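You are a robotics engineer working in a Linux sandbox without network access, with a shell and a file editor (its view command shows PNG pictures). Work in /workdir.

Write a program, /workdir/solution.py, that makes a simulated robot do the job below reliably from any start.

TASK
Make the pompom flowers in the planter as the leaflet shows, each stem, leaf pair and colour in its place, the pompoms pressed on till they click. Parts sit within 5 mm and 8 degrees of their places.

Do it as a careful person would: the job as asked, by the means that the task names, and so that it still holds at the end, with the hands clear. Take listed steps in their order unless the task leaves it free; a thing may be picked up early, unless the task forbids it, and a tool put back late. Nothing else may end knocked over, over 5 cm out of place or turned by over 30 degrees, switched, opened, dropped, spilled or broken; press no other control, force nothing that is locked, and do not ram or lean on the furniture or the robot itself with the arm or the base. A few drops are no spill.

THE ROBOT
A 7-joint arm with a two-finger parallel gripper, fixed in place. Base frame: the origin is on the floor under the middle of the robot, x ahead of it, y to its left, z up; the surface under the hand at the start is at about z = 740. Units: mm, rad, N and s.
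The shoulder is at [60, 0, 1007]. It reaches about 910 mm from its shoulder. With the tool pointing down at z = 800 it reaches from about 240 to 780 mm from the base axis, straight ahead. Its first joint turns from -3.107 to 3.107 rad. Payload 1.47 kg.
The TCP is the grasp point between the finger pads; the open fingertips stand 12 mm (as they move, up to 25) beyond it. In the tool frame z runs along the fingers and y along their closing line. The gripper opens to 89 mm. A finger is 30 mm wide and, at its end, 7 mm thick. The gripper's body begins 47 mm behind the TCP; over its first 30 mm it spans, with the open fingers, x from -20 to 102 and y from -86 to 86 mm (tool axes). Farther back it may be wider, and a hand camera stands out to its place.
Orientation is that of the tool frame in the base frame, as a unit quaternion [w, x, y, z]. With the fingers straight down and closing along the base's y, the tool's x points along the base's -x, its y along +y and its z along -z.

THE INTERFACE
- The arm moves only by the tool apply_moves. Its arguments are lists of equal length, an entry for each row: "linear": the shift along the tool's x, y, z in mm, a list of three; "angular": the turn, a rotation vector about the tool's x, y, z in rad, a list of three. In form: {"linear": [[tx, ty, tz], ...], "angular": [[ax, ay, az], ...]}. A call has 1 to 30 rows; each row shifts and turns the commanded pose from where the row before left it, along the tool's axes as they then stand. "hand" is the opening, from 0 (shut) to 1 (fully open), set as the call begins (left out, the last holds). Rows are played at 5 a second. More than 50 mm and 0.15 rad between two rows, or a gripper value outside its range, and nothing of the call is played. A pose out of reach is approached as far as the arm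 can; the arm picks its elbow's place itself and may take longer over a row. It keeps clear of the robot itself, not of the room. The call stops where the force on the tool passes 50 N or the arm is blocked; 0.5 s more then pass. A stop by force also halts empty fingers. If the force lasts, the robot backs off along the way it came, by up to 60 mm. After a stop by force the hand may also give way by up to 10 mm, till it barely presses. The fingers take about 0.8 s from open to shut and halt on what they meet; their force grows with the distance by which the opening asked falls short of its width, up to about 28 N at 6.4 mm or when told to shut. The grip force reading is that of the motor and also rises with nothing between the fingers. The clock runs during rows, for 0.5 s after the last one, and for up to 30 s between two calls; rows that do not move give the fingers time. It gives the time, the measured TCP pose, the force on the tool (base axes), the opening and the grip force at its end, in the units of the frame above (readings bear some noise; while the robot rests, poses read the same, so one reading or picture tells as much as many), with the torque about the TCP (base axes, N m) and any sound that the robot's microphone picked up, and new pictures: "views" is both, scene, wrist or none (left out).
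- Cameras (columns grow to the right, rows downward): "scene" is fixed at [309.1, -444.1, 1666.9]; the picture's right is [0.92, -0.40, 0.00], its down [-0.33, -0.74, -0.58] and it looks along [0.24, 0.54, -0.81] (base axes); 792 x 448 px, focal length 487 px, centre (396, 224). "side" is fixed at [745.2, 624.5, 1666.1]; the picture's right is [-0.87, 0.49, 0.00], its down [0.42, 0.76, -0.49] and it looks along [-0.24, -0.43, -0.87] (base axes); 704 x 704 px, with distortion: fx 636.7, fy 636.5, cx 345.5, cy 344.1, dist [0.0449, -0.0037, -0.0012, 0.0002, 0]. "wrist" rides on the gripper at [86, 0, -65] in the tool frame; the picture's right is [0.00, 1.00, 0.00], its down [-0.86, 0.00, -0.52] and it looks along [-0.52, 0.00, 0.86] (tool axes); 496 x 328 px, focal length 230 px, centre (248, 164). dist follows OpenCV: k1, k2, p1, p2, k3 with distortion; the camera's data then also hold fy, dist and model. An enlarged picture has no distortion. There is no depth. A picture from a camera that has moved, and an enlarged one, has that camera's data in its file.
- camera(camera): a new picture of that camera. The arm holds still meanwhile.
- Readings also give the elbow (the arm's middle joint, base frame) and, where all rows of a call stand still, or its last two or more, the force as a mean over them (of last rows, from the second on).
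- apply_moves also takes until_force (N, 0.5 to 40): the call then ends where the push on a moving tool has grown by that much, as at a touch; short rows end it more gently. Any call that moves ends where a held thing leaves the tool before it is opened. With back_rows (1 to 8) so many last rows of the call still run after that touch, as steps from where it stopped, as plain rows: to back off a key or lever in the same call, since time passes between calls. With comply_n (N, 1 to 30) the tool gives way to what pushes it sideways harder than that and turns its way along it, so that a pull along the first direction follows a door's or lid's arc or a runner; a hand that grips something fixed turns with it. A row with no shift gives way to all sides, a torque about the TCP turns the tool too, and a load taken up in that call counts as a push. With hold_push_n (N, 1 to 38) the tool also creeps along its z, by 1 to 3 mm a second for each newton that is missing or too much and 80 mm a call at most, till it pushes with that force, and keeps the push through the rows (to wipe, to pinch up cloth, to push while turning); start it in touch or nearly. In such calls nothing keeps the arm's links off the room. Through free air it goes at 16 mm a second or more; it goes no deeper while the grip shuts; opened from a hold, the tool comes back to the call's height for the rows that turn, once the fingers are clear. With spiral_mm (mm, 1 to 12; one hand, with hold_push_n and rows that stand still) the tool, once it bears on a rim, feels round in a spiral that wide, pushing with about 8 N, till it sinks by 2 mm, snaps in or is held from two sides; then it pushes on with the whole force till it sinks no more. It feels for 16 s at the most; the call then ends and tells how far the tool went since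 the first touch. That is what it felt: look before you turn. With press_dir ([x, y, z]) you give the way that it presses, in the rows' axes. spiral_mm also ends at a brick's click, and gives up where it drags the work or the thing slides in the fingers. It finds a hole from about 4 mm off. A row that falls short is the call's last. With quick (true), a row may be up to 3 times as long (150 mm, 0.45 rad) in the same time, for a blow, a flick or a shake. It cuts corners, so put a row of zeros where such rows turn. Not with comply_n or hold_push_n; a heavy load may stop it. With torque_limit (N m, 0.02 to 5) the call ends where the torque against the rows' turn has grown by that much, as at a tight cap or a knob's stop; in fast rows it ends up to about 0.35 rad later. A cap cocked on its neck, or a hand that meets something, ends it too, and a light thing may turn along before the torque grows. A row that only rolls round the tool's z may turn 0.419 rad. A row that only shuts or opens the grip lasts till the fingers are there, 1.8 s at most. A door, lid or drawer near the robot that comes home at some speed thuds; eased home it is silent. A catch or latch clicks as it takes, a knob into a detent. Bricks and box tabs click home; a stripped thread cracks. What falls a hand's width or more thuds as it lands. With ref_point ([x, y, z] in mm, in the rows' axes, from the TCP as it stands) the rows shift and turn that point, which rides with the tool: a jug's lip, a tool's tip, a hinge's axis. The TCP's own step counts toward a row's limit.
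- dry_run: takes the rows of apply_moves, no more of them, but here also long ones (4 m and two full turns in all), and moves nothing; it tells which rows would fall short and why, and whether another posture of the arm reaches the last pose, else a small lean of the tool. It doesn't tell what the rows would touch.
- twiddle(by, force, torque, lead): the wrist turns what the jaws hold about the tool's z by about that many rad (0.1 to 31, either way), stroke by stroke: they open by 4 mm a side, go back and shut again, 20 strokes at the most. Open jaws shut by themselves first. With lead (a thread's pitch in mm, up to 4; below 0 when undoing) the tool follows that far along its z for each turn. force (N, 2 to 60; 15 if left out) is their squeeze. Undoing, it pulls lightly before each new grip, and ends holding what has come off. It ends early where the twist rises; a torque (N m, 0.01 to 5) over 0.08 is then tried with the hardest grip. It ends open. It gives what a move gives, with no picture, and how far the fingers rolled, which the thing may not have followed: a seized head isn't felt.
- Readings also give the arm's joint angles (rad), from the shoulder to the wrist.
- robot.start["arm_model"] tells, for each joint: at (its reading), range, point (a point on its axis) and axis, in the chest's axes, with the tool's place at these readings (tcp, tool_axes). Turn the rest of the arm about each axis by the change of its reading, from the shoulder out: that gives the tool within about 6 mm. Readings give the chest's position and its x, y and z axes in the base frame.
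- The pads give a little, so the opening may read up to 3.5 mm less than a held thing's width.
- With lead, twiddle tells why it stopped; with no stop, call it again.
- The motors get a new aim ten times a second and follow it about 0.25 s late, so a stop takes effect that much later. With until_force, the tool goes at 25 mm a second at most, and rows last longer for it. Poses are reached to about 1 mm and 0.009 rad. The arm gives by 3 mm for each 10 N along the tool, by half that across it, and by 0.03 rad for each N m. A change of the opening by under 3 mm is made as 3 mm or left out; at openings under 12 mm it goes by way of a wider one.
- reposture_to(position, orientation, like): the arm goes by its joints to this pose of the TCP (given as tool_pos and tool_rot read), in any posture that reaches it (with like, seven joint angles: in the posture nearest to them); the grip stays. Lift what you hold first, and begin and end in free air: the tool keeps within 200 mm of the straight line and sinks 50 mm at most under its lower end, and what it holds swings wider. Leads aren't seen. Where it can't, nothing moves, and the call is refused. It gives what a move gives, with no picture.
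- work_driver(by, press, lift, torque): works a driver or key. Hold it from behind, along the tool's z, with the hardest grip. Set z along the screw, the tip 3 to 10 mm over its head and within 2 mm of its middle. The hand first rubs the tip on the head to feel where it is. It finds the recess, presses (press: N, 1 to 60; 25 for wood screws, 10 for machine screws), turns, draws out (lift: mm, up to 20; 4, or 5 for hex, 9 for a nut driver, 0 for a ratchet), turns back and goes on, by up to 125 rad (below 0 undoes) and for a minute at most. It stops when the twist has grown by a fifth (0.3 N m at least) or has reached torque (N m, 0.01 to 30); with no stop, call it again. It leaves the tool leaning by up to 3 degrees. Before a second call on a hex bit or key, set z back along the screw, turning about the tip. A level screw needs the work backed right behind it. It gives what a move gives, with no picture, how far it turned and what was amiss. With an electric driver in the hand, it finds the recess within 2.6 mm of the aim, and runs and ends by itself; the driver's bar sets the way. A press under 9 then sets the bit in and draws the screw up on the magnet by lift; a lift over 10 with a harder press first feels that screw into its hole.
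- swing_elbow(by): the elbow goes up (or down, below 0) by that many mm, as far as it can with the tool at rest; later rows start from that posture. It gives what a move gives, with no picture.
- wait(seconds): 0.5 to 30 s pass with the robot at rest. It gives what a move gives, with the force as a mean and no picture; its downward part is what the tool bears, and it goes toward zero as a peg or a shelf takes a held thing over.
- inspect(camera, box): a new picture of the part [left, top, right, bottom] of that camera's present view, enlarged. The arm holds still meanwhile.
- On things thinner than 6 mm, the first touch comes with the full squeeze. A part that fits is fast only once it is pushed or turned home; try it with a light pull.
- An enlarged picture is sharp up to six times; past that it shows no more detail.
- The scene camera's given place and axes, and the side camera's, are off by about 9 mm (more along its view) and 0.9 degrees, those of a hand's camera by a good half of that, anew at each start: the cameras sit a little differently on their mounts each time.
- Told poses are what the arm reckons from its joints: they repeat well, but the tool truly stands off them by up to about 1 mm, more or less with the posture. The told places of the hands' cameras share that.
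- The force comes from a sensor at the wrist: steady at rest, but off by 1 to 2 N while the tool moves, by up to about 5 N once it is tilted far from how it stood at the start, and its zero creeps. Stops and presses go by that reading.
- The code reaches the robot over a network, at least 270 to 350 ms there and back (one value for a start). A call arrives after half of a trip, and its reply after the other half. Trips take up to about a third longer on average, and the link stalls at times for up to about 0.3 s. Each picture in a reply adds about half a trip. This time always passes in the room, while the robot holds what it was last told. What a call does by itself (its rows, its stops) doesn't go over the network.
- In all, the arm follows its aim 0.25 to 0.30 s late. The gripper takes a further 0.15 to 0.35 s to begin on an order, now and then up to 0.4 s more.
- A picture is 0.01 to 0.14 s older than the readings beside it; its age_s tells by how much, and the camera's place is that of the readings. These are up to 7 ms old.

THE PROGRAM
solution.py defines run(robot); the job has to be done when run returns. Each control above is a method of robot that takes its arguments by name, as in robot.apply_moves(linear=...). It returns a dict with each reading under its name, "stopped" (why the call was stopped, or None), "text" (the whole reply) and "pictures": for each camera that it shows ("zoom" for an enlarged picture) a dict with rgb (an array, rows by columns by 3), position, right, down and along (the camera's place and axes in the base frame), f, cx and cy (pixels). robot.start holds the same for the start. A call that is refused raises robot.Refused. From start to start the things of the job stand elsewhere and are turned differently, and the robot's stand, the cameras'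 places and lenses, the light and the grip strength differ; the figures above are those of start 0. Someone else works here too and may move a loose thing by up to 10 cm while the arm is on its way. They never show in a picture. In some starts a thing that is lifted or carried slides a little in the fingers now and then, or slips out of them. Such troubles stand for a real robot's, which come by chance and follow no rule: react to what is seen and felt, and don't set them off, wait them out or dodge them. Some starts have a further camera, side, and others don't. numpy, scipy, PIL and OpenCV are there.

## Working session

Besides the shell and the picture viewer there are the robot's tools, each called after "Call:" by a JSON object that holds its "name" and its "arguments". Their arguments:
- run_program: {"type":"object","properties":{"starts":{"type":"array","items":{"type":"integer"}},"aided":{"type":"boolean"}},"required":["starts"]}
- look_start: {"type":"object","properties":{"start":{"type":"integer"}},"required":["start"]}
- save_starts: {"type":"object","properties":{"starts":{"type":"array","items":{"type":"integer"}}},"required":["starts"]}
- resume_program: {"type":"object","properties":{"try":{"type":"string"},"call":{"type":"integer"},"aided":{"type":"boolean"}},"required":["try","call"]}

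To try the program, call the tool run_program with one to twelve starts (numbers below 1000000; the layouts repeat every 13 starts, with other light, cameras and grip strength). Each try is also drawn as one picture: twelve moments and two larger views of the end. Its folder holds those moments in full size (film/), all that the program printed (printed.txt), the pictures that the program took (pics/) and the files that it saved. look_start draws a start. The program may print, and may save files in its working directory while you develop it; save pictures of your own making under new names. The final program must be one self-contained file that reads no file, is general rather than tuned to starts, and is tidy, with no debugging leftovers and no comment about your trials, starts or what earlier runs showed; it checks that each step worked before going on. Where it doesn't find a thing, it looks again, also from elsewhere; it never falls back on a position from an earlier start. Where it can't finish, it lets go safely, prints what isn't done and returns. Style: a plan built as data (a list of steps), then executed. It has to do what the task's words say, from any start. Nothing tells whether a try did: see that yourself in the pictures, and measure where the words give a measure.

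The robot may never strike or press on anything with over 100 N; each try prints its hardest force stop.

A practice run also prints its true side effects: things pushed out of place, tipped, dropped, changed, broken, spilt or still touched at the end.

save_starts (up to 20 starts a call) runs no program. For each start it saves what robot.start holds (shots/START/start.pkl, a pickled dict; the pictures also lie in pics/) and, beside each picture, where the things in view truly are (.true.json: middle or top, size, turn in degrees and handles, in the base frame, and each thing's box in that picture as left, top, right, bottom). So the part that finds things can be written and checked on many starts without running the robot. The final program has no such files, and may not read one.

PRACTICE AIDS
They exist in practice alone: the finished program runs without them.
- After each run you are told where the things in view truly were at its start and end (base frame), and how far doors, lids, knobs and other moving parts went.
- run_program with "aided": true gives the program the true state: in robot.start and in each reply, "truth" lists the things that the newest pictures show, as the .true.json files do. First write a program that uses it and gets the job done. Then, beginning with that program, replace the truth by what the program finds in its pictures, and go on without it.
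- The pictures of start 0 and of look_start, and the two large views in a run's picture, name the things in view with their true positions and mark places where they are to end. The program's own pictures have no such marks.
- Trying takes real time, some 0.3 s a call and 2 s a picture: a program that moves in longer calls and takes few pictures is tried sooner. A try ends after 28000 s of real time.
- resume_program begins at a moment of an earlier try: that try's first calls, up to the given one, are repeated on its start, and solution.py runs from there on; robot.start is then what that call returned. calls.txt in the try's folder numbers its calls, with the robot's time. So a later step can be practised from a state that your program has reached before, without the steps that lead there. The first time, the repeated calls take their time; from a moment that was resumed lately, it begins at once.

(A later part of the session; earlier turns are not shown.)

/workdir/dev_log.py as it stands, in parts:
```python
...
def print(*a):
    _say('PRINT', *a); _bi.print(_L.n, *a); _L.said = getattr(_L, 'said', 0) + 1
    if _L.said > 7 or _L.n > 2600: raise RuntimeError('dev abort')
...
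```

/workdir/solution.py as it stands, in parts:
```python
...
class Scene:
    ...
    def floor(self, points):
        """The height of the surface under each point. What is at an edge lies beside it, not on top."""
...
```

Call:
{"name": "run_program", "arguments": {"starts": [300,301,302,303,304,305,306,307,308,309,310,311], "aided": false}}

```text
start 300: the program ran to its end; ended at 3648 s after 1429 calls; force stops 0; side effects: none; picture: runs/036_start300/film.png
truly, at the start (base frame, mm): wooden planter middle [573.0, -73.0, 765.0], turned 21.0 degrees; medium stem middle [566.0, 232.0, 807.0], turned -90.0 degrees; leaf pair middle [649.0, 302.0, 755.0], turned 166.0 degrees; long stem middle [734.0, 231.0, 823.0], turned -90.0 degrees; leaf pair middle [648.0, 160.0, 749.0], turned -176.0 degrees; short stem middle [678.0, 231.0, 790.0], turned -90.0 degrees; long stem middle [510.0, 232.0, 823.0], turned -90.0 degrees; leaf pair middle [584.0, 379.0, 756.0], turned 94.0 degrees; medium stem middle [622.0, 231.0, 807.0], turned -90.0 degrees; leaf pair middle [506.0, 300.0, 756.0], turned 28.0 degrees; pompom head middle [571.0, -395.0, 766.0], turned -156.0 degrees; pompom head middle [706.0, -429.0, 766.0], turned 89.0 degrees; pompom head middle [673.0, -248.0, 766.0], turned -77.0 degrees; pompom head middle [615.0, -305.0, 766.0], turned -39.0 degrees; pompom head middle [467.0, -421.0, 766.0], turned -141.0 degrees; pompom board middle [594.0, -342.0, 750.0], turned -82.0 degrees
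truly, at the end (base frame, mm): wooden planter middle [573.0, -73.0, 765.0], turned 21.0 degrees; medium stem middle [689.0, -28.0, 827.0], turned -113.0 degrees; leaf pair middle [515.0, -96.0, 847.0], turned 165.0 degrees; long stem middle [515.0, -96.0, 843.0], turned -116.0 degrees; leaf pair middle [457.0, -118.0, 834.0], turned -123.0 degrees; short stem middle [573.0, -73.0, 810.0], turned -106.0 degrees; long stem middle [631.0, -50.0, 843.0], turned -117.0 degrees; leaf pair middle [631.0, -51.0, 847.0], turned -15.0 degrees; medium stem middle [458.0, -118.0, 827.0], turned -134.0 degrees; leaf pair middle [689.0, -28.0, 834.0], turned 56.0 degrees; pompom head middle [689.0, -28.0, 895.0], turned -143.0 degrees; pompom head middle [631.0, -50.0, 928.0], turned 160.0 degrees; pompom head middle [573.0, -73.0, 862.0], turned 117.0 degrees; pompom head middle [515.0, -96.0, 928.0], turned -68.0 degrees; pompom head middle [458.0, -118.0, 895.0], turned 126.0 degrees
leaf pair at hole 4: stopped on the way: stopped in row 5: the held thing left the tool; the commanded pose is now the measured one
leaf pair at hole 4: stopped on the way: stopped in row 15: the held thing left the tool; the commanded pose is now the measured one
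blue pompom at hole 3: stopped on the way: stopped in row 7: the held thing left the tool; the commanded pose is now the measured one
blue pompom at hole 3: the blue pompom has rolled in the fingers
orange pompom at hole 5: the orange pompom has rolled in the fingers
All five flowers are built.

start 301: the program ran to its end; ended at 2047 s after 810 calls; force stops 0; side effects: none; picture: runs/036_start301/film.png
truly, at the start (base frame, mm): wooden planter middle [511.0, 6.0, 765.0], turned 128.0 degrees; medium stem middle [567.0, 252.0, 807.0], turned -90.0 degrees; leaf pair middle [555.0, 385.0, 756.0], turned -142.0 degrees; long stem middle [735.0, 252.0, 823.0], turned -90.0 degrees; leaf pair middle [739.0, 413.0, 756.0], turned 168.0 degrees; short stem middle [679.0, 252.0, 790.0], turned -90.0 degrees; long stem middle [511.0, 252.0, 823.0], turned -90.0 degrees; leaf pair middle [636.0, 351.0, 756.0], turned -126.0 degrees; medium stem middle [623.0, 252.0, 807.0], turned -90.0 degrees; leaf pair middle [466.0, 425.0, 750.0], turned 146.0 degrees; pompom head middle [623.0, -245.0, 766.0], turned 110.0 degrees; pompom head middle [657.0, -350.0, 767.0], turned 68.0 degrees; pompom head middle [723.0, -207.0, 766.0], turned 170.0 degrees; pompom head middle [531.0, -198.0, 766.0], turned -178.0 degrees; pompom head middle [521.0, -294.0, 766.0], turned -112.0 degrees; stem board middle [623.0, 312.0, 754.0], turned -90.0 degrees
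truly, at the end (base frame, mm): wooden planter middle [511.0, 6.0, 765.0], turned 128.0 degrees; medium stem middle [436.0, 104.0, 827.0], turned -96.0 degrees; leaf pair middle [436.0, 104.0, 834.0], turned 163.0 degrees; long stem middle [549.0, -43.0, 843.0], turned -122.0 degrees; leaf pair middle [549.0, -43.0, 847.0], turned 92.0 degrees; short stem middle [511.0, 6.0, 810.0], turned -109.0 degrees; long stem middle [473.0, 55.0, 843.0], turned -120.0 degrees; leaf pair middle [474.0, 55.0, 847.0], turned 94.0 degrees; medium stem middle [587.0, -92.0, 827.0], turned -117.0 degrees; leaf pair middle [587.0, -92.0, 834.0], turned -17.0 degrees; pompom head middle [436.0, 104.0, 895.0], turned -153.0 degrees; pompom head middle [473.0, 55.0, 928.0], turned 4.0 degrees; pompom head middle [511.0, 6.0, 862.0], turned -177.0 degrees; pompom head middle [549.0, -43.0, 928.0], turned -110.0 degrees; pompom head middle [587.0, -92.0, 895.0], turned -134.0 degrees
All five flowers are built.

start 302: the program ran to its end; ended at 2037 s after 799 calls; force stops 0; side effects: none; picture: runs/036_start302/film.png
truly, at the start (base frame, mm): wooden planter middle [568.0, 73.0, 765.0], turned -12.0 degrees; medium stem middle [550.0, 351.0, 807.0], turned -90.0 degrees; leaf pair middle [738.0, 425.0, 756.0], turned -155.0 degrees; long stem middle [718.0, 352.0, 823.0], turned -90.0 degrees; leaf pair middle [574.0, 509.0, 756.0], turned -101.0 degrees; short stem middle [662.0, 352.0, 790.0], turned -90.0 degrees; long stem middle [494.0, 351.0, 823.0], turned -90.0 degrees; leaf pair middle [601.0, 425.0, 756.0], turned 86.0 degrees; medium stem middle [606.0, 351.0, 807.0], turned -90.0 degrees; leaf pair middle [506.0, 496.0, 756.0], turned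 91.0 degrees; pompom head middle [604.0, -79.0, 766.0], turned -136.0 degrees; pompom head middle [495.0, -158.0, 766.0], turned 93.0 degrees; pompom head middle [590.0, -208.0, 766.0], turned 106.0 degrees; pompom head middle [693.0, -106.0, 766.0], turned 180.0 degrees; pompom head middle [728.0, -229.0, 766.0], turned -101.0 degrees
truly, at the end (base frame, mm): wooden planter middle [568.0, 73.0, 765.0], turned -12.0 degrees; medium stem middle [447.0, 99.0, 827.0], turned -105.0 degrees; leaf pair middle [508.0, 86.0, 848.0], turned 133.0 degrees; long stem middle [629.0, 60.0, 843.0], turned -105.0 degrees; leaf pair middle [628.0, 60.0, 847.0], turned -48.0 degrees; short stem middle [568.0, 73.0, 810.0], turned -116.0 degrees; long stem middle [507.0, 86.0, 843.0], turned -114.0 degrees; leaf pair middle [447.0, 99.0, 834.0], turned -161.0 degrees; medium stem middle [689.0, 47.0, 827.0], turned -124.0 degrees; leaf pair middle [689.0, 47.0, 834.0], turned 22.0 degrees; pompom head middle [447.0, 99.0, 895.0], turned -159.0 degrees; pompom head middle [507.0, 86.0, 928.0], turned 101.0 degrees; pompom head middle [568.0, 73.0, 862.0], turned 133.0 degrees; pompom head middle [628.0, 60.0, 928.0], turned 148.0 degrees; pompom head middle [689.0, 47.0, 895.0], turned -112.0 degrees
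All five flowers are built.

start 303: the program ran to its end; ended at 2365 s after 930 calls; force stops 0; side effects: none; picture: runs/036_start303/film.png
truly, at the start (base frame, mm): wooden planter middle [493.0, -163.0, 765.0], turned -176.0 degrees; medium stem middle [570.0, 104.0, 807.0], turned -70.0 degrees; leaf pair middle [469.0, 264.0, 749.0], turned 26.0 degrees; long stem middle [728.0, 160.0, 823.0], turned -70.0 degrees; leaf pair middle [716.0, 263.0, 756.0], turned -84.0 degrees; short stem middle [675.0, 142.0, 790.0], turned -70.0 degrees; long stem middle [517.0, 86.0, 823.0], turned -70.0 degrees; leaf pair middle [572.0, 38.0, 749.0], turned -163.0 degrees; medium stem middle [623.0, 123.0, 807.0], turned -70.0 degrees; leaf pair middle [633.0, 269.0, 756.0], turned 121.0 degrees; pompom head middle [611.0, -338.0, 766.0], turned -163.0 degrees; pompom head middle [502.0, -388.0, 766.0], turned -166.0 degrees; pompom head middle [604.0, -413.0, 766.0], turned 174.0 degrees; pompom head middle [491.0, -631.0, 761.0], turned 175.0 degrees; pompom head middle [692.0, -417.0, 766.0], turned 133.0 degrees; stem board middle [602.0, 179.0, 754.0], turned -70.0 degrees
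truly, at the end (base frame, mm): wooden planter middle [493.0, -163.0, 765.0], turned -176.0 degrees; medium stem middle [617.0, -154.0, 827.0], turned -106.0 degrees; leaf pair middle [431.0, -168.0, 847.0], turned -30.0 degrees; long stem middle [431.0, -168.0, 843.0], turned -108.0 degrees; leaf pair middle [555.0, -159.0, 847.0], turned 148.0 degrees; short stem middle [493.0, -163.0, 810.0], turned -93.0 degrees; long stem middle [555.0, -159.0, 843.0], turned -88.0 degrees; leaf pair middle [617.0, -154.0, 834.0], turned 41.0 degrees; medium stem middle [370.0, -173.0, 827.0], turned -108.0 degrees; leaf pair middle [370.0, -173.0, 834.0], turned 38.0 degrees; pompom head middle [617.0, -154.0, 895.0], turned -119.0 degrees; pompom head middle [555.0, -159.0, 928.0], turned -42.0 degrees; pompom head middle [493.0, -163.0, 862.0], turned -122.0 degrees; pompom head middle [431.0, -168.0, 928.0], turned 159.0 degrees; pompom head middle [370.0, -173.0, 895.0], turned 138.0 degrees
All five flowers are built.

start 304: the program ran to its end; ended at 2381 s after 916 calls; force stops 0; side effects: none; picture: runs/036_start304/film.png
truly, at the start (base frame, mm): wooden planter middle [538.0, -8.0, 765.0], turned -167.0 degrees; medium stem middle [572.0, 314.0, 807.0], turned -89.0 degrees; leaf pair middle [621.0, 489.0, 751.0], turned 105.0 degrees; long stem middle [740.0, 317.0, 823.0], turned -89.0 degrees; leaf pair middle [610.0, 401.0, 756.0], turned 45.0 degrees; short stem middle [684.0, 316.0, 790.0], turned -89.0 degrees; long stem middle [516.0, 312.0, 823.0], turned -89.0 degrees; leaf pair middle [589.0, 240.0, 749.0], turned 18.0 degrees; medium stem middle [628.0, 315.0, 807.0], turned -89.0 degrees; leaf pair middle [523.0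, 453.0, 756.0], turned -92.0 degrees; pompom head middle [618.0, -307.0, 766.0], turned -147.0 degrees; pompom head middle [543.0, -194.0, 766.0], turned 8.0 degrees; pompom head middle [749.0, -167.0, 766.0], turned -95.0 degrees; pompom head middle [626.0, -205.0, 766.0], turned -127.0 degrees; pompom head middle [734.0, -268.0, 766.0], turned 37.0 degrees
truly, at the end (base frame, mm): wooden planter middle [538.0, -8.0, 765.0], turned -167.0 degrees; medium stem middle [658.0, 20.0, 827.0], turned -121.0 degrees; leaf pair middle [477.0, -22.0, 847.0], turned 157.0 degrees; long stem middle [477.0, -22.0, 843.0], turned 11.0 degrees; leaf pair middle [417.0, -37.0, 834.0], turned 47.0 degrees; short stem middle [537.0, -8.0, 810.0], turned -122.0 degrees; long stem middle [598.0, 6.0, 843.0], turned -125.0 degrees; leaf pair middle [598.0, 6.0, 847.0], turned 157.0 degrees; medium stem middle [417.0, -37.0, 827.0], turned -121.0 degrees; leaf pair middle [659.0, 20.0, 834.0], turned -133.0 degrees; pompom head middle [658.0, 20.0, 895.0], turned -140.0 degrees; pompom head middle [598.0, 6.0, 928.0], turned 55.0 degrees; pompom head middle [537.0, -8.0, 862.0], turned -86.0 degrees; pompom head middle [477.0, -22.0, 928.0], turned -73.0 degrees; pompom head middle [417.0, -37.0, 895.0], turned 34.0 degrees; pompom board middle [605.0, -224.0, 750.0], turned -90.0 degrees
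All five flowers are built.

start 305: the program ran to its end; ended at 2976 s after 1191 calls; force stops 0; side effects: none; picture: runs/036_start305/film.png
truly, at the start (base frame, mm): wooden planter middle [531.0, 50.0, 765.0], turned 54.0 degrees; medium stem middle [565.0, 291.0, 807.0], turned -86.0 degrees; leaf pair middle [580.0, 439.0, 756.0], turned 134.0 degrees; long stem middle [733.0, 304.0, 823.0], turned -86.0 degrees; leaf pair middle [492.0, 407.0, 756.0], turned 73.0 degrees; short stem middle [677.0, 299.0, 790.0], turned -86.0 degrees; long stem middle [509.0, 287.0, 823.0], turned -86.0 degrees; leaf pair middle [520.0, 322.0, 756.0], turned 7.0 degrees; medium stem middle [621.0, 295.0, 807.0], turned -86.0 degrees; leaf pair middle [735.0, 376.0, 756.0], turned 176.0 degrees; pompom head middle [592.0, -224.0, 766.0], turned -16.0 degrees; pompom head middle [708.0, -94.0, 761.0], turned 177.0 degrees; pompom head middle [656.0, -292.0, 766.0], turned -169.0 degrees; pompom head middle [731.0, -218.0, 766.0], turned -21.0 degrees; pompom head middle [513.0, -390.0, 761.0], turned 172.0 degrees
truly, at the end (base frame, mm): wooden planter middle [531.0, 50.0, 765.0], turned 54.0 degrees; medium stem middle [604.0, 150.0, 827.0], turned -99.0 degrees; leaf pair middle [568.0, 100.0, 847.0], turned 18.0 degrees; long stem middle [494.0, 0.0, 843.0], turned -106.0 degrees; leaf pair middle [457.0, -50.0, 834.0], turned 89.0 degrees; short stem middle [531.0, 50.0, 810.0], turned -113.0 degrees; long stem middle [568.0, 100.0, 843.0], turned -106.0 degrees; leaf pair middle [604.0, 150.0, 834.0], turned -89.0 degrees; medium stem middle [457.0, -50.0, 827.0], turned -125.0 degrees; leaf pair middle [494.0, 0.0, 847.0], turned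 18.0 degrees; pompom head middle [604.0, 150.0, 895.0], turned 22.0 degrees; pompom head middle [568.0, 100.0, 928.0], turned 117.0 degrees; pompom head middle [531.0, 50.0, 862.0], turned -104.0 degrees; pompom head middle [494.0, 0.0, 928.0], turned -64.0 degrees; pompom head middle [457.0, -50.0, 895.0], turned -137.0 degrees
leaf pair at hole 1: stopped on the way: stopped in row 1: the held thing left the tool; the commanded pose is now the measured one
orange pompom at hole 5: stopped on the way: stopped in row 3: the held thing left the tool; the commanded pose is now the measured one
pink pompom at hole 2: the pink pompom has rolled in the fingers
All five flowers are built.

start 306: the program ran to its end; ended at 2553 s after 1022 calls; force stops 0; side effects: none; picture: runs/036_start306/film.png
truly, at the start (base frame, mm): wooden planter middle [497.0, 33.0, 765.0], turned 173.0 degrees; medium stem middle [556.0, 306.0, 807.0], turned -80.0 degrees; leaf pair middle [543.0, 359.0, 756.0], turned -10.0 degrees; long stem middle [721.0, 337.0, 823.0], turned -80.0 degrees; leaf pair middle [612.0, 442.0, 756.0], turned -126.0 degrees; short stem middle [666.0, 327.0, 790.0], turned -80.0 degrees; long stem middle [501.0, 296.0, 823.0], turned -80.0 degrees; leaf pair middle [499.0, 451.0, 756.0], turned -89.0 degrees; medium stem middle [611.0, 317.0, 807.0], turned -80.0 degrees; leaf pair middle [673.0, 271.0, 750.0], turned 35.0 degrees; pompom head middle [749.0, -201.0, 766.0], turned 98.0 degrees; pompom head middle [488.0, -299.0, 766.0], turned 143.0 degrees; pompom head middle [778.0, -55.0, 761.0], turned 108.0 degrees; pompom head middle [609.0, -246.0, 766.0], turned 148.0 degrees; pompom head middle [627.0, -449.0, 761.0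], turned 145.0 degrees; pompom board middle [616.0, -240.0, 750.0], turned -90.0 degrees
truly, at the end (base frame, mm): wooden planter middle [497.0, 33.0, 765.0], turned 173.0 degrees; medium stem middle [374.0, 48.0, 827.0], turned -96.0 degrees; leaf pair middle [435.0, 40.0, 847.0], turned -41.0 degrees; long stem middle [559.0, 25.0, 843.0], turned -99.0 degrees; leaf pair middle [559.0, 25.0, 847.0], turned -43.0 degrees; short stem middle [497.0, 33.0, 810.0], turned -108.0 degrees; long stem middle [436.0, 40.0, 843.0], turned -120.0 degrees; leaf pair middle [620.0, 18.0, 834.0], turned -154.0 degrees; medium stem middle [620.0, 18.0, 827.0], turned -120.0 degrees; leaf pair middle [374.0, 48.0, 834.0], turned -153.0 degrees; pompom head middle [374.0, 48.0, 895.0], turned 85.0 degrees; pompom head middle [436.0, 40.0, 928.0], turned 166.0 degrees; pompom head middle [497.0, 33.0, 862.0], turned 17.0 degrees; pompom head middle [559.0, 25.0, 928.0], turned -159.0 degrees; pompom head middle [620.0, 18.0, 895.0], turned -34.0 degrees; pompom board middle [616.0, -240.0, 750.0], turned -90.0 degrees
leaf pair at hole 5: the leaf pair isn't where it was
blue pompom at hole 3: stopped on the way: stopped in row 21: the held thing left the tool; the commanded pose is now the measured one
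All five flowers are built.

start 307: the program ran to its end; ended at 3450 s after 1422 calls; force stops 0; side effects: none; picture: runs/036_start307/film.png
truly, at the start (base frame, mm): wooden planter middle [552.0, 70.0, 765.0], turned -56.0 degrees; medium stem middle [548.0, 301.0, 807.0], turned -87.0 degrees; leaf pair middle [703.0, 463.0, 756.0], turned -123.0 degrees; long stem middle [716.0, 308.0, 823.0], turned -87.0 degrees; leaf pair middle [623.0, 435.0, 756.0], turned 15.0 degrees; short stem middle [660.0, 306.0, 790.0], turned -87.0 degrees; long stem middle [493.0, 298.0, 823.0], turned -87.0 degrees; leaf pair middle [582.0, 370.0, 756.0], turned 122.0 degrees; medium stem middle [604.0, 303.0, 807.0], turned -87.0 degrees; leaf pair middle [516.0, 433.0, 756.0], turned 94.0 degrees; pompom head middle [730.0, -73.0, 761.0], turned -166.0 degrees; pompom head middle [603.0, -271.0, 766.0], turned 142.0 degrees; pompom head middle [542.0, -106.0, 761.0], turned -135.0 degrees; pompom head middle [374.0, -349.0, 761.0], turned 157.0 degrees; pompom head middle [555.0, -463.0, 761.0], turned 112.0 degrees; stem board middle [602.0, 363.0, 754.0], turned -87.0 degrees
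truly, at the end (base frame, mm): wooden planter middle [552.0, 70.0, 765.0], turned -56.0 degrees; medium stem middle [483.0, 173.0, 827.0], turned -98.0 degrees; leaf pair middle [586.0, 18.0, 847.0], turned -90.0 degrees; long stem middle [586.0, 18.0, 843.0], turned -101.0 degrees; leaf pair middle [517.0, 121.0, 847.0], turned 89.0 degrees; short stem middle [552.0, 70.0, 810.0], turned 139.0 degrees; long stem middle [517.0, 121.0, 843.0], turned -105.0 degrees; leaf pair middle [483.0, 173.0, 834.0], turned -19.0 degrees; medium stem middle [621.0, -33.0, 827.0], turned -122.0 degrees; leaf pair middle [621.0, -33.0, 834.0], turned -21.0 degrees; pompom head middle [483.0, 173.0, 895.0], turned 49.0 degrees; pompom head middle [517.0, 121.0, 928.0], turned -171.0 degrees; pompom head middle [552.0, 70.0, 862.0], turned -155.0 degrees; pompom head middle [586.0, 18.0, 928.0], turned -131.0 degrees; pompom head middle [621.0, -33.0, 895.0], turned -26.0 degrees
short stem at hole 3: stopped on the way: stopped in row 5: the held thing left the tool; the commanded pose is now the measured one
leaf pair at hole 4: the leaf pair isn't where it was
leaf pair at hole 4: stopped on the way: stopped in row 5: the held thing left the tool; the commanded pose is now the measured one
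leaf pair at hole 4: stopped on the way: stopped in row 7: the held thing left the tool; the commanded pose is now the measured one
orange pompom at hole 5: stopped on the way: stopped in row 19: the held thing left the tool; the commanded pose is now the measured one
orange pompom at hole 5: the orange pompom doesn't go on
All five flowers are built.

start 308: the program ran to its end; ended at 2313 s after 909 calls; force stops 0; side effects: none; picture: runs/036_start308/film.png
truly, at the start (base frame, mm): wooden planter middle [536.0, -3.0, 765.0], turned 152.0 degrees; medium stem middle [554.0, 206.0, 807.0], turned -87.0 degrees; leaf pair middle [557.0, 127.0, 749.0], turned -172.0 degrees; long stem middle [722.0, 216.0, 823.0], turned -87.0 degrees; leaf pair middle [640.0, 387.0, 752.0], turned -69.0 degrees; short stem middle [666.0, 213.0, 790.0], turned -87.0 degrees; long stem middle [498.0, 203.0, 823.0], turned -87.0 degrees; leaf pair middle [532.0, 369.0, 756.0], turned 95.0 degrees; medium stem middle [610.0, 210.0, 807.0], turned -87.0 degrees; leaf pair middle [732.0, 346.0, 756.0], turned -153.0 degrees; pompom head middle [517.0, -338.0, 766.0], turned -41.0 degrees; pompom head middle [574.0, -169.0, 761.0], turned 172.0 degrees; pompom head middle [632.0, -402.0, 766.0], turned -24.0 degrees; pompom head middle [791.0, -343.0, 760.0], turned -18.0 degrees; pompom head middle [501.0, -437.0, 766.0], turned 135.0 degrees; stem board middle [606.0, 270.0, 754.0], turned -87.0 degrees
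truly, at the end (base frame, mm): wooden planter middle [536.0, -3.0, 765.0], turned 152.0 degrees; medium stem middle [427.0, 55.0, 827.0], turned -95.0 degrees; leaf pair middle [646.0, -62.0, 834.0], turned -176.0 degrees; long stem middle [591.0, -32.0, 843.0], turned -119.0 degrees; leaf pair middle [591.0, -32.0, 847.0], turned 117.0 degrees; short stem middle [536.0, -3.0, 810.0], turned -102.0 degrees; long stem middle [482.0, 26.0, 843.0], turned -98.0 degrees; leaf pair middle [427.0, 55.0, 834.0], turned 7.0 degrees; medium stem middle [646.0, -61.0, 827.0], turned -120.0 degrees; leaf pair middle [482.0, 26.0, 847.0], turned 117.0 degrees; pompom head middle [427.0, 55.0, 895.0], turned -60.0 degrees; pompom head middle [482.0, 26.0, 928.0], turned 41.0 degrees; pompom head middle [536.0, -3.0, 862.0], turned 8.0 degrees; pompom head middle [591.0, -32.0, 928.0], turned 33.0 degrees; pompom head middle [646.0, -61.0, 895.0], turned 117.0 degrees
blue pompom at hole 3: the blue pompom isn't where it was
All five flowers are built.

start 309: the program ran to its end; ended at 2232 s after 882 calls; force stops 0; side effects: none; picture: runs/036_start309/film.png
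truly, at the start (base frame, mm): wooden planter middle [567.0, 20.0, 765.0], turned -145.0 degrees; medium stem middle [564.0, 222.0, 807.0], turned -82.0 degrees; leaf pair middle [635.0, 294.0, 756.0], turned 17.0 degrees; long stem middle [730.0, 246.0, 823.0], turned -82.0 degrees; leaf pair middle [622.0, 360.0, 756.0], turned -148.0 degrees; short stem middle [675.0, 238.0, 790.0], turned -82.0 degrees; long stem middle [508.0, 213.0, 823.0], turned -82.0 degrees; leaf pair middle [556.0, 279.0, 756.0], turned 143.0 degrees; medium stem middle [619.0, 230.0, 807.0], turned -82.0 degrees; leaf pair middle [746.0, 327.0, 756.0], turned -27.0 degrees; pompom head middle [687.0, -279.0, 766.0], turned 37.0 degrees; pompom head middle [541.0, -275.0, 766.0], turned 103.0 degrees; pompom head middle [462.0, -355.0, 766.0], turned 30.0 degrees; pompom head middle [560.0, -89.0, 761.0], turned -16.0 degrees; pompom head middle [589.0, -367.0, 766.0], turned -165.0 degrees; pompom board middle [604.0, -296.0, 750.0], turned -93.0 degrees
truly, at the end (base frame, mm): wooden planter middle [567.0, 20.0, 765.0], turned -145.0 degrees; medium stem middle [669.0, 91.0, 827.0], turned -100.0 degrees; leaf pair middle [465.0, -50.0, 834.0], turned -110.0 degrees; long stem middle [516.0, -15.0, 843.0], turned 145.0 degrees; leaf pair middle [618.0, 55.0, 847.0], turned -179.0 degrees; short stem middle [567.0, 20.0, 810.0], turned -96.0 degrees; long stem middle [618.0, 55.0, 843.0], turned -100.0 degrees; leaf pair middle [669.0, 91.0, 834.0], turned -112.0 degrees; medium stem middle [465.0, -50.0, 827.0], turned -99.0 degrees; leaf pair middle [516.0, -15.0, 847.0], turned 178.0 degrees; pompom head middle [669.0, 91.0, 895.0], turned 102.0 degrees; pompom head middle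 [618.0, 55.0, 928.0], turned 88.0 degrees; pompom head middle [567.0, 20.0, 862.0], turned 74.0 degrees; pompom head middle [516.0, -15.0, 928.0], turned 60.0 degrees; pompom head middle [465.0, -50.0, 895.0], turned 0.0 degrees; flower leaflet middle [886.0, 15.0, 873.0], turned -90.0 degrees
All five flowers are built.

start 310: the program ran to its end; ended at 2373 s after 894 calls; force stops 0; side effects: none; picture: runs/036_start310/film.png
truly, at the start (base frame, mm): wooden planter middle [564.0, 19.0, 765.0], turned -174.0 degrees; medium stem middle [550.0, 307.0, 807.0], turned -90.0 degrees; leaf pair middle [563.0, 237.0, 749.0], turned -178.0 degrees; long stem middle [718.0, 307.0, 823.0], turned -90.0 degrees; leaf pair middle [764.0, 402.0, 750.0], turned 71.0 degrees; short stem middle [662.0, 307.0, 790.0], turned -90.0 degrees; long stem middle [494.0, 306.0, 823.0], turned -90.0 degrees; leaf pair middle [565.0, 492.0, 749.0], turned -154.0 degrees; medium stem middle [606.0, 307.0, 807.0], turned -90.0 degrees; leaf pair middle [474.0, 422.0, 756.0], turned 101.0 degrees; pompom head middle [405.0, -368.0, 760.0], turned -157.0 degrees; pompom head middle [694.0, -214.0, 766.0], turned -94.0 degrees; pompom head middle [518.0, -144.0, 766.0], turned 170.0 degrees; pompom head middle [619.0, -226.0, 766.0], turned 27.0 degrees; pompom head middle [699.0, -132.0, 766.0], turned 175.0 degrees
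truly, at the end (base frame, mm): wooden planter middle [564.0, 19.0, 765.0], turned -174.0 degrees; medium stem middle [688.0, 33.0, 827.0], turned -117.0 degrees; leaf pair middle [441.0, 5.0, 834.0], turned 42.0 degrees; long stem middle [503.0, 12.0, 843.0], turned -107.0 degrees; leaf pair middle [626.0, 25.0, 847.0], turned -29.0 degrees; short stem middle [565.0, 19.0, 810.0], turned -114.0 degrees; long stem middle [626.0, 26.0, 843.0], turned -130.0 degrees; leaf pair middle [503.0, 12.0, 847.0], turned 152.0 degrees; medium stem middle [441.0, 5.0, 827.0], turned -127.0 degrees; leaf pair middle [687.0, 32.0, 834.0], turned -139.0 degrees; pompom head middle [688.0, 33.0, 895.0], turned 21.0 degrees; pompom head middle [626.0, 26.0, 928.0], turned -48.0 degrees; pompom head middle [565.0, 19.0, 862.0], turned 177.0 degrees; pompom head middle [503.0, 12.0, 928.0], turned 93.0 degrees; pompom head middle [441.0, 5.0, 895.0], turned 167.0 degrees
All five flowers are built.

start 311: the program ran to its end; ended at 4530 s after 2138 calls; force stops 0; side effects: flowers head4 on the floor; picture: runs/036_start311/film.png
truly, at the start (base frame, mm): wooden planter middle [582.0, 31.0, 765.0], turned 154.0 degrees; medium stem middle [549.0, 202.0, 807.0], turned -89.0 degrees; leaf pair middle [519.0, 272.0, 756.0], turned -107.0 degrees; long stem middle [717.0, 204.0, 823.0], turned -89.0 degrees; leaf pair middle [671.0, 333.0, 756.0], turned 103.0 degrees; short stem middle [661.0, 204.0, 790.0], turned -89.0 degrees; long stem middle [493.0, 202.0, 823.0], turned -89.0 degrees; leaf pair middle [678.0, 273.0, 756.0], turned 174.0 degrees; medium stem middle [605.0, 203.0, 807.0], turned -89.0 degrees; leaf pair middle [493.0, 366.0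, 756.0], turned -172.0 degrees; pompom head middle [626.0, -433.0, 766.0], turned 12.0 degrees; pompom head middle [492.0, -246.0, 766.0], turned 153.0 degrees; pompom head middle [686.0, -319.0, 766.0], turned -83.0 degrees; pompom head middle [749.0, -319.0, 766.0], turned -89.0 degrees; pompom head middle [561.0, -546.0, 761.0], turned -156.0 degrees; stem board middle [605.0, 263.0, 754.0], turned -89.0 degrees
truly, at the end (base frame, mm): wooden planter middle [582.0, 31.0, 765.0], turned 154.0 degrees; medium stem middle [470.0, 84.0, 827.0], turned -91.0 degrees; leaf pair middle [470.0, 84.0, 834.0], turned 10.0 degrees; long stem middle [637.0, 4.0, 843.0], turned -93.0 degrees; leaf pair middle [693.0, -23.0, 834.0], turned 10.0 degrees; short stem middle [581.0, 31.0, 810.0], turned -114.0 degrees; long stem middle [526.0, 57.0, 843.0], turned -116.0 degrees; leaf pair middle [526.0, 57.0, 847.0], turned -60.0 degrees; medium stem middle [693.0, -23.0, 827.0], turned -136.0 degrees; leaf pair middle [637.0, 4.0, 847.0], turned -59.0 degrees; pompom head middle [470.0, 84.0, 895.0], turned 11.0 degrees; pompom head middle [492.0, -246.0, 766.0], turned 153.0 degrees; pompom head middle [581.0, 31.0, 862.0], turned -4.0 degrees; pompom head middle [749.0, -319.0, 766.0], turned -89.0 degrees; pompom head middle [66.0, -528.0, 21.0], turned 171.0 degrees; flower leaflet middle [886.0, -5.0, 873.0], turned -92.0 degrees
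leaf pair at hole 5: the leaf pair doesn't come up: stopped in row 7: the held thing left the tool; the commanded pose is now the measured one
leaf pair at hole 4: stopped on the way: stopped in row 7: the held thing left the tool; the commanded pose is now the measured one
orange pompom at hole 5: stopped on the way: stopped in row 19: the held thing left the tool; the commanded pose is now the measured one
orange pompom at hole 5: no orange pompom is found
orange pompom at hole 5: no orange pompom is found
orange pompom at hole 5: no orange pompom is found
orange pompom at hole 5: no orange pompom is found
orange pompom at hole 5: no orange pompom is found
orange pompom at hole 5: no orange pompom is found
orange pompom at hole 5: no orange pompom is found
Not done: orange pompom at hole 5, pink pompom at hole 2, red pompom at hole 4
```

```bash
cd /workdir; cmp solution.py final_candidate_3.py && echo same
ls runs/036_start311 runs/036_start311/film; ls runs/036_start311/pics | wc -l; python - <<'E'
import json,glob,os
fs=sorted(glob.glob('runs/036_start311/pics/*.json'),key=lambda f:int(os.path.basename(f).split('_')[0]))
print(open(fs[5]).read()[:600])
L=[l.split() for l in open('runs/036_start311/calls.txt')]
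pc=[(int(l[0]),l[1],l[3]) for l in L if l[3] in('camera','inspect')]
fs=[f for f in fs if int(os.path.basename(f).split('_')[0])>0 and 'true' not in f]
print(len(pc),len(fs))
E
```

```text
same
runs/036_start311:
calls.txt
film
film.png
pics
printed.txt
solution.py

runs/036_start311/film:
00_0s.png
01_87s.png
02_202s.png
03_397s.png
04_760s.png
05_1047s.png
06_1611s.png
07_2202s.png
08_2857s.png
09_3342s.png
10_3906s.png
11_4530s.png
2240
{"position": [520.8, -389.5, 1126.0], "right": [-1.0, -0.001, -0.0002], "down": [-0.001, 0.8582, 0.5133], "along": [-0.0002, 0.5133, -0.8582], "f": 230.4, "cx": 248.0, "cy": 164.0, "age_s": 0.031}
1117 1117
```

View /workdir/runs/036_start311/film.png

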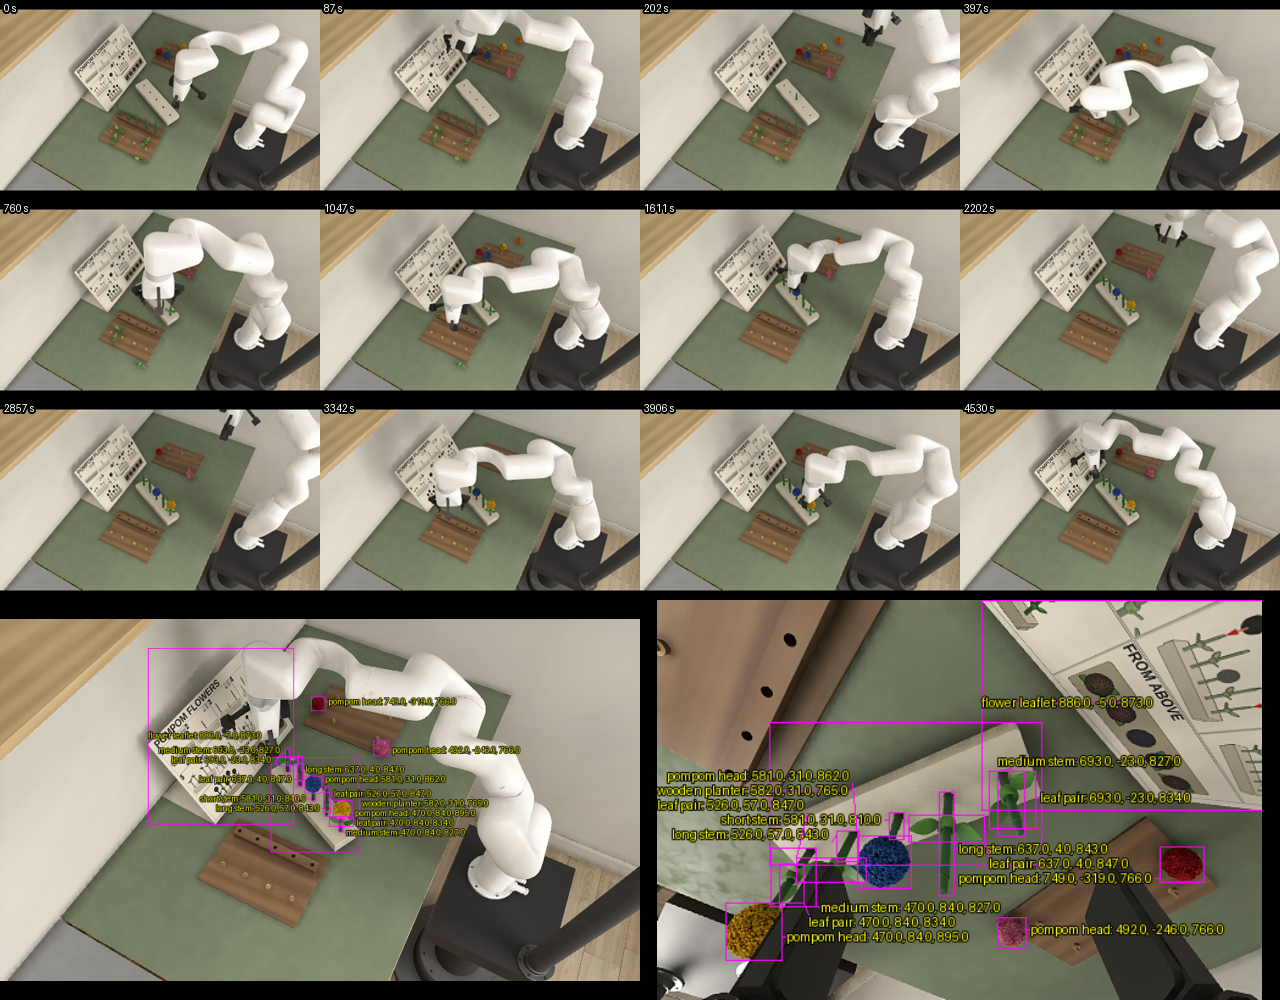

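```bash
cd /workdir && cmp solution.py final_candidate_3.py && echo same && wc -l solution.py && ls -d */ | head -50 && ls -d tries/036* 2>/dev/null || find . -maxdepth 2 -name '036*'
```

```text
same
2341 solution.py
pics/
runs/
shots/
src/
src_before_030/
start0/
v/
./runs/036_start308
./runs/036_start304
./runs/036_start301
./runs/036_start300
./runs/036_start307
./runs/036_start310
./runs/036_start306
./runs/036_start309
./runs/036_start303
./runs/036_start305
./runs/036_start302
./runs/036_start311
```

```bash
cd /workdir && sed -n 1,330p solution.py
```

```text
"""Builds the pompom flowers of the leaflet in the planter.

Everything is found with the hand camera, which is first calibrated on the planter's holes.
Units are mm, rad and N; poses are 4 x 4 matrices in the base frame unless said otherwise.
"""
from collections import Counter
from dataclasses import dataclass, replace
from functools import cache, cached_property
from itertools import accumulate, combinations, cycle, product

import cv2
import numpy as np
from scipy import ndimage
from scipy.optimize import least_squares
from scipy.spatial.transform import Rotation

# ---------------------------------------------------------------- geometry

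X, Y, UP = np.eye(3)
DEG = np.pi / 180


def unit(v):
    v = np.asarray(v, float)
    return v / np.linalg.norm(v, axis=-1, keepdims=True)


def norm(v):
    return np.linalg.norm(v, axis=-1)


def turn(rotvec):
    return Rotation.from_rotvec(rotvec).as_matrix()


def rotvec(R):
    return Rotation.from_matrix(R).as_rotvec()


def angle_between(a, b):
    return np.arccos(np.clip(np.sum(unit(a) * unit(b), axis=-1), -1, 1))


def wrap(angle, period=2 * np.pi):
    return (angle + period / 2) % period - period / 2


def heading(angle):
    angle = np.asarray(angle, float)
    return np.stack([np.cos(angle), np.sin(angle), 0 * angle], axis=-1)


def azimuth(v):
    v = np.asarray(v, float)
    return np.arctan2(v[..., 1], v[..., 0])


def pose(R=np.eye(3), p=(0, 0, 0)):
    R, p = np.asarray(R, float), np.asarray(p, float)
    T = np.zeros(np.broadcast_shapes(R.shape[:-2], p.shape[:-1]) + (4, 4))
    T[..., :3, :3], T[..., :3, 3], T[..., 3, 3] = R, p, 1
    return T


def inv(T):
    return np.linalg.inv(T)


def apply(T, points):
    """Points (n x 3, or one) carried by one pose or by each of several."""
    points = np.asarray(points, float)
    if points.ndim == 1:
        return T[..., :3, :3] @ points + T[..., :3, 3]
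    return points @ np.swapaxes(T[..., :3, :3], -1, -2) + T[..., None, :3, 3]


def shifted(T, by):
    T = T.copy()
    T[..., :3, 3] += by
    return T


def nudged(T, step):
    """T shifted by step[:3] and turned about its own origin by step[3:], both in outer axes."""
    return pose(turn(step[3:6]) @ T[:3, :3], T[:3, 3] + step[:3])


def swing(a, b):
    """The least turn that takes direction a to direction b."""
    axis = np.cross(unit(a), unit(b))
    if norm(axis) < 1e-9:
        axis = np.cross(a, X if abs(unit(a)[0]) < 0.9 else Y)
    return turn(unit(axis) * angle_between(a, b))


def axes_along(z):
    """Axes for a round part that points along z, with x level."""
    x = unit(np.cross(z, UP)) if abs(z[2]) < 0.99999 else X
    return np.array([x, np.cross(z, x), z]).T


def between(A, B, count):
    """count poses on the straight way from A (left out) to B."""
    s = np.arange(1, count + 1)[:, None] / count
    R = A[:3, :3] @ turn(s * rotvec(A[:3, :3].T @ B[:3, :3]))
    return pose(R, A[:3, 3] + s * (B[:3, 3] - A[:3, 3]))


def hand_down(spin, lean=(0, 0, 0)):
    """Tool axes with the fingers down and the camera's side towards azimuth spin, then leant."""
    return turn(lean) @ turn(np.multiply.outer(spin, UP)) @ np.diag([1.0, -1.0, -1.0])


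class Trouble(Exception):
    """An attempt went wrong; the text says how."""


# ---------------------------------------------------------------- the arm's kinematics

class Kinematics:
    """Forward and inverse kinematics, for many postures at once."""

    def __init__(self, start):
        model = start["arm_model"]
        self.at = np.array(model["at"])
        self.points = np.array(model["point"]) + start["chest position"]
        self.axes = unit(model["axis"])
        axes = Rotation.from_matrix(np.array(model["tool_axes"]).T).as_matrix()
        self.tool = pose(axes, np.add(model["tcp"], start["chest position"]))
        self.shoulder = self.points[0]
        # Postures are kept off the joints' ends, the stretched elbow and the overturned wrist.
        self.low = np.array([-2.4, -1.2, -1.6, 0.52, -2.0, -0.3, -2.8])
        self.high = np.array([2.4, 1.75, 1.6, 2.85, 2.0, 2.75, 2.8])

    def forward(self, q):
        """Tool poses, and each joint's point and axis."""
        q = np.atleast_2d(q)
        T = pose(p=np.zeros((len(q), 3)))
        points, axes = [], []
        for j in range(7):
            points.append(apply(T, self.points[j]))
            axes.append(T[:, :3, :3] @ self.axes[j])
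            R = turn(np.outer(q[:, j] - self.at[j], self.axes[j]))
            T = T @ pose(R, self.points[j] - R @ self.points[j])
        return T @ self.tool, np.stack(points, 1), np.stack(axes, 1)

    def inverse(self, targets, seed=None):
        """Elbow-up postures for the target poses, and which of them are good."""
        targets = targets.reshape(-1, 4, 4)
        if seed is None:
            bearing = azimuth(apply(targets, [0, 0, -200]) - self.shoulder)
            q = np.tile([0, 0.3, 0, 1.6, 0, 1.25, 0.0], (len(targets), 1))
            upright = targets[:, :3, 0] - targets[:, :3, 2] * (
                targets[:, 2, 0] / (targets[:, 2, 2] - 1.001))[:, None]
            q[:, 0], q[:, 6] = bearing, wrap(bearing - azimuth(upright))
        else:
            q = np.broadcast_to(seed, (len(targets), 7)).copy()
        for _ in range(22):
            T, points, axes = self.forward(q)
            miss = np.hstack([(targets[:, :3, 3] - T[:, :3, 3]) / 300,
                              rotvec(targets[:, :3, :3] @ np.swapaxes(T[:, :3, :3], 1, 2))])
            J = np.concatenate([np.cross(axes, T[:, None, :3, 3] - points) / 300, axes], 2)
            J_t, J = J, np.swapaxes(J, 1, 2)
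            rest = np.zeros_like(q)
            rest[:, 2] = -0.3 * q[:, 2]
            rhs = miss[..., None] - J @ rest[..., None]
            step = (J_t @ np.linalg.solve(J @ J_t + 1e-3 * np.eye(6), rhs))[..., 0] + rest
            q += step / np.maximum(1, np.abs(step).max(1, keepdims=True) / 0.4)
            q[:, 3] = np.maximum(q[:, 3], 0.45)
        if seed is None:
            q[:, 6] = wrap(q[:, 6])
        return q, (norm(miss) < 0.004) & self.allowed(q)

    def allowed(self, q):
        """With the wrist nearly straight, the forearm's roll adds to the hand's."""
        roll = q[:, 6] + q[:, 4] * np.cos(q[:, 5])
        return np.all((q > self.low) & (q < self.high), axis=1) & (np.abs(roll) < self.high[6])

    def balls(self, q):
        """Centres and radii of balls that cover the wrist and the forearm."""
        _, points, axes = self.forward(q)
        elbow, wrist, flange = points[:, 3], points[:, 5], points[:, 6]
        knuckle = flange - 90 * axes[:, 6]
        centres = [flange - 40 * axes[:, 6], knuckle, wrist, (wrist + knuckle) / 2]
        centres += [wrist + s * (elbow - wrist) for s in (0.2, 0.4, 0.6, 0.8, 1.0)]
        return np.stack(centres, 1), np.array([50, 60, 80, 80, 75, 75, 80, 90, 100.0])


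# ---------------------------------------------------------------- shapes, for keeping clear

FULL_OPEN = 89.0


def fingertip(opening):
    """How far the fingertips stand beyond the TCP at an opening."""
    return np.sqrt(55.0 ** 2 - (35.5 - (FULL_OPEN - opening) / 2) ** 2) - 30.0


def grid(xs, ys, zs, radius):
    return np.stack(np.meshgrid(xs, ys, zs, [radius]), -1).reshape(-1, 4)


def finger_balls(opening):
    """Balls (x, y, z, radius; tool frame) over both fingers."""
    y, tip = opening / 2, fingertip(opening)
    across = np.linspace(-14.5, 14.5, 7)
    one = np.vstack([grid(across, [y + 1, y + 6], [tip - 1], 1),
                     grid(across, [y + 3.5], tip - np.array([6, 12, 19, 26, 33]), 3.5),
                     grid([-5, 5], [y + 8], tip - np.array([12, 20, 28, 36]), 4.5)])
    return np.vstack([one, one * [1, -1, 1, 1]])


def body_balls(opening):
    """Balls over the fingers' links, the gripper's body and the camera, with some room to spare."""
    y, tip = opening / 2, fingertip(opening)
    link = np.vstack([grid([-8, 8], [y + 9], [tip - 44], 13), grid([-7, 7], [y + 25], [tip - 59], 15),
                      grid([-5, 5], [y + 34], [tip - 73], 18), grid([0], [y + 18], [tip - 90], 18)])
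    return np.vstack([
        link, link * [1, -1, 1, 1],
        grid([-12, 0, 12], np.linspace(-42, 42, 7), [-57], 14),
        grid([-10, 10], np.linspace(-36, 36, 5), [-80], 22),
        grid([-7, 7], [-26, 0, 26], [-108, -138], 34), grid([0], [0], [-175], 58),
        grid([-41], [0], [-96, -113], 22),
        [[89, 0, -72, 24], [70, 0, -92, 14], [55, 0, -108, 14]]])


def hand_balls(opening):
    return np.vstack([finger_balls(opening), body_balls(opening)])


def balls_in_view(opening):
    """Those of the hand's balls that its camera may see."""
    balls = hand_balls(opening)
    return balls[balls[:, 2] > -50]


@dataclass
class Solid:
    """A box with rounded edges: a ball, a rod or a slab, by its sizes."""
    pose: np.ndarray
    half: tuple
    radius: float = 0.0

    @property
    def corners(self):
        return apply(self.pose, grid(*np.outer(np.add(self.half, self.radius), [-1, 1]), 0)[:, :3])

    def distance(self, points):
        outside = np.abs((points - self.pose[:3, 3]) @ self.pose[:3, :3]) - self.half
        return norm(np.maximum(outside, 0)) + np.minimum(outside.max(-1), 0) - self.radius


def clearance(poses, balls, solids, enough=30.0):
    """For each pose, the least gap (up to enough) between the balls that ride on it and the solids."""
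    poses = poses.reshape(-1, 4, 4)
    gaps = np.full(len(poses), float(enough))
    middle = (balls[:, :3].min(0) + balls[:, :3].max(0)) / 2
    extent = (norm(balls[:, :3] - middle) + balls[:, 3]).max()
    centres, middles = apply(poses, balls[:, :3]), apply(poses, middle)
    for solid in solids:
        near = solid.distance(middles) < extent + gaps
        if near.any():
            gaps[near] = np.minimum(gaps[near], (solid.distance(centres[near]) - balls[:, 3]).min(1))
    return gaps


# ---------------------------------------------------------------- moving the arm

TABLE = 740.0
SKY = 950.0     # no part of the kit stands higher
MIDDLE = np.array([480.0, 0.0, TABLE])
NO_LOAD = np.zeros((0, 4))
STILL = {"linear": [[0, 0, 0]], "angular": [[0, 0, 0]]}


class Arm:
    """Moves the tool. Every move is reckoned from the pose last read."""

    def __init__(self, robot, obstacles):
        self.robot, self.obstacles = robot, obstacles
        self.kinematics = Kinematics(robot.start)
        self.load = NO_LOAD
        self.snaps = 0
        self.note(robot.start)

    def note(self, reply):
        w, x, y, z = reply["tool_rot"]
        self.pose = pose(Rotation.from_quat([x, y, z, w]).as_matrix(), reply["tool_pos"])
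        self.joints = np.array(reply["joint angles"])
        self.opening = reply["opening"]
        self.fell_short = "out of reach" in reply["text"]
        self.snaps += any(line.startswith("heard") and ("snap" in line or "click" in line)
                          for line in reply["text"].splitlines())
        return reply

    def play(self, path, **options):
        """Runs through the poses of path, a row each, till a call is stopped or falls short."""
        steps = inv(np.concatenate([self.pose[None], path[:-1]])) @ path
        for part in np.array_split(steps, -(-len(steps) // 30)):
            reply = self.note(self.robot.apply_moves(
                linear=part[:, :3, 3].tolist(), angular=rotvec(part[:, :3, :3]).tolist(), **options))
            if reply["stopped"] or self.fell_short:
                break
        return reply

    def line(self, target, step=30.0, **options):
        gap = inv(self.pose) @ target
        rows = np.ceil(max(norm(gap[:3, 3]) / step, norm(rotvec(gap[:3, :3])) / 0.13, 1))
        return self.play(between(self.pose, target, int(rows)), **options)

    def shift(self, by, step=30.0, **options):
        return self.line(shifted(self.pose, by), step, **options)

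    def jaws(self, opening):
        """Drives the fingers to an opening and gives the one they come to."""
        self.note(self.robot.apply_moves(hand=float(np.clip(opening / FULL_OPEN, 0, 1)), **STILL))
        for _ in range(4):
            before = self.opening
            self.note(self.robot.apply_moves(**STILL))
            if abs(self.opening - before) < 0.3:
                break
        return self.opening

    def gaps(self, poses, postures, opening=None, solids=None, enough=60.0):
        """The room left round hand, load and forearm at each pose."""
        solids = self.obstacles() if solids is None else solids
        balls = np.vstack([hand_balls(self.opening if opening is None else opening), self.load])
        return np.minimum(clearance(poses, balls, solids, enough), self.forearm_gaps(postures, solids))

    def forearm_gaps(self, postures, solids):
```

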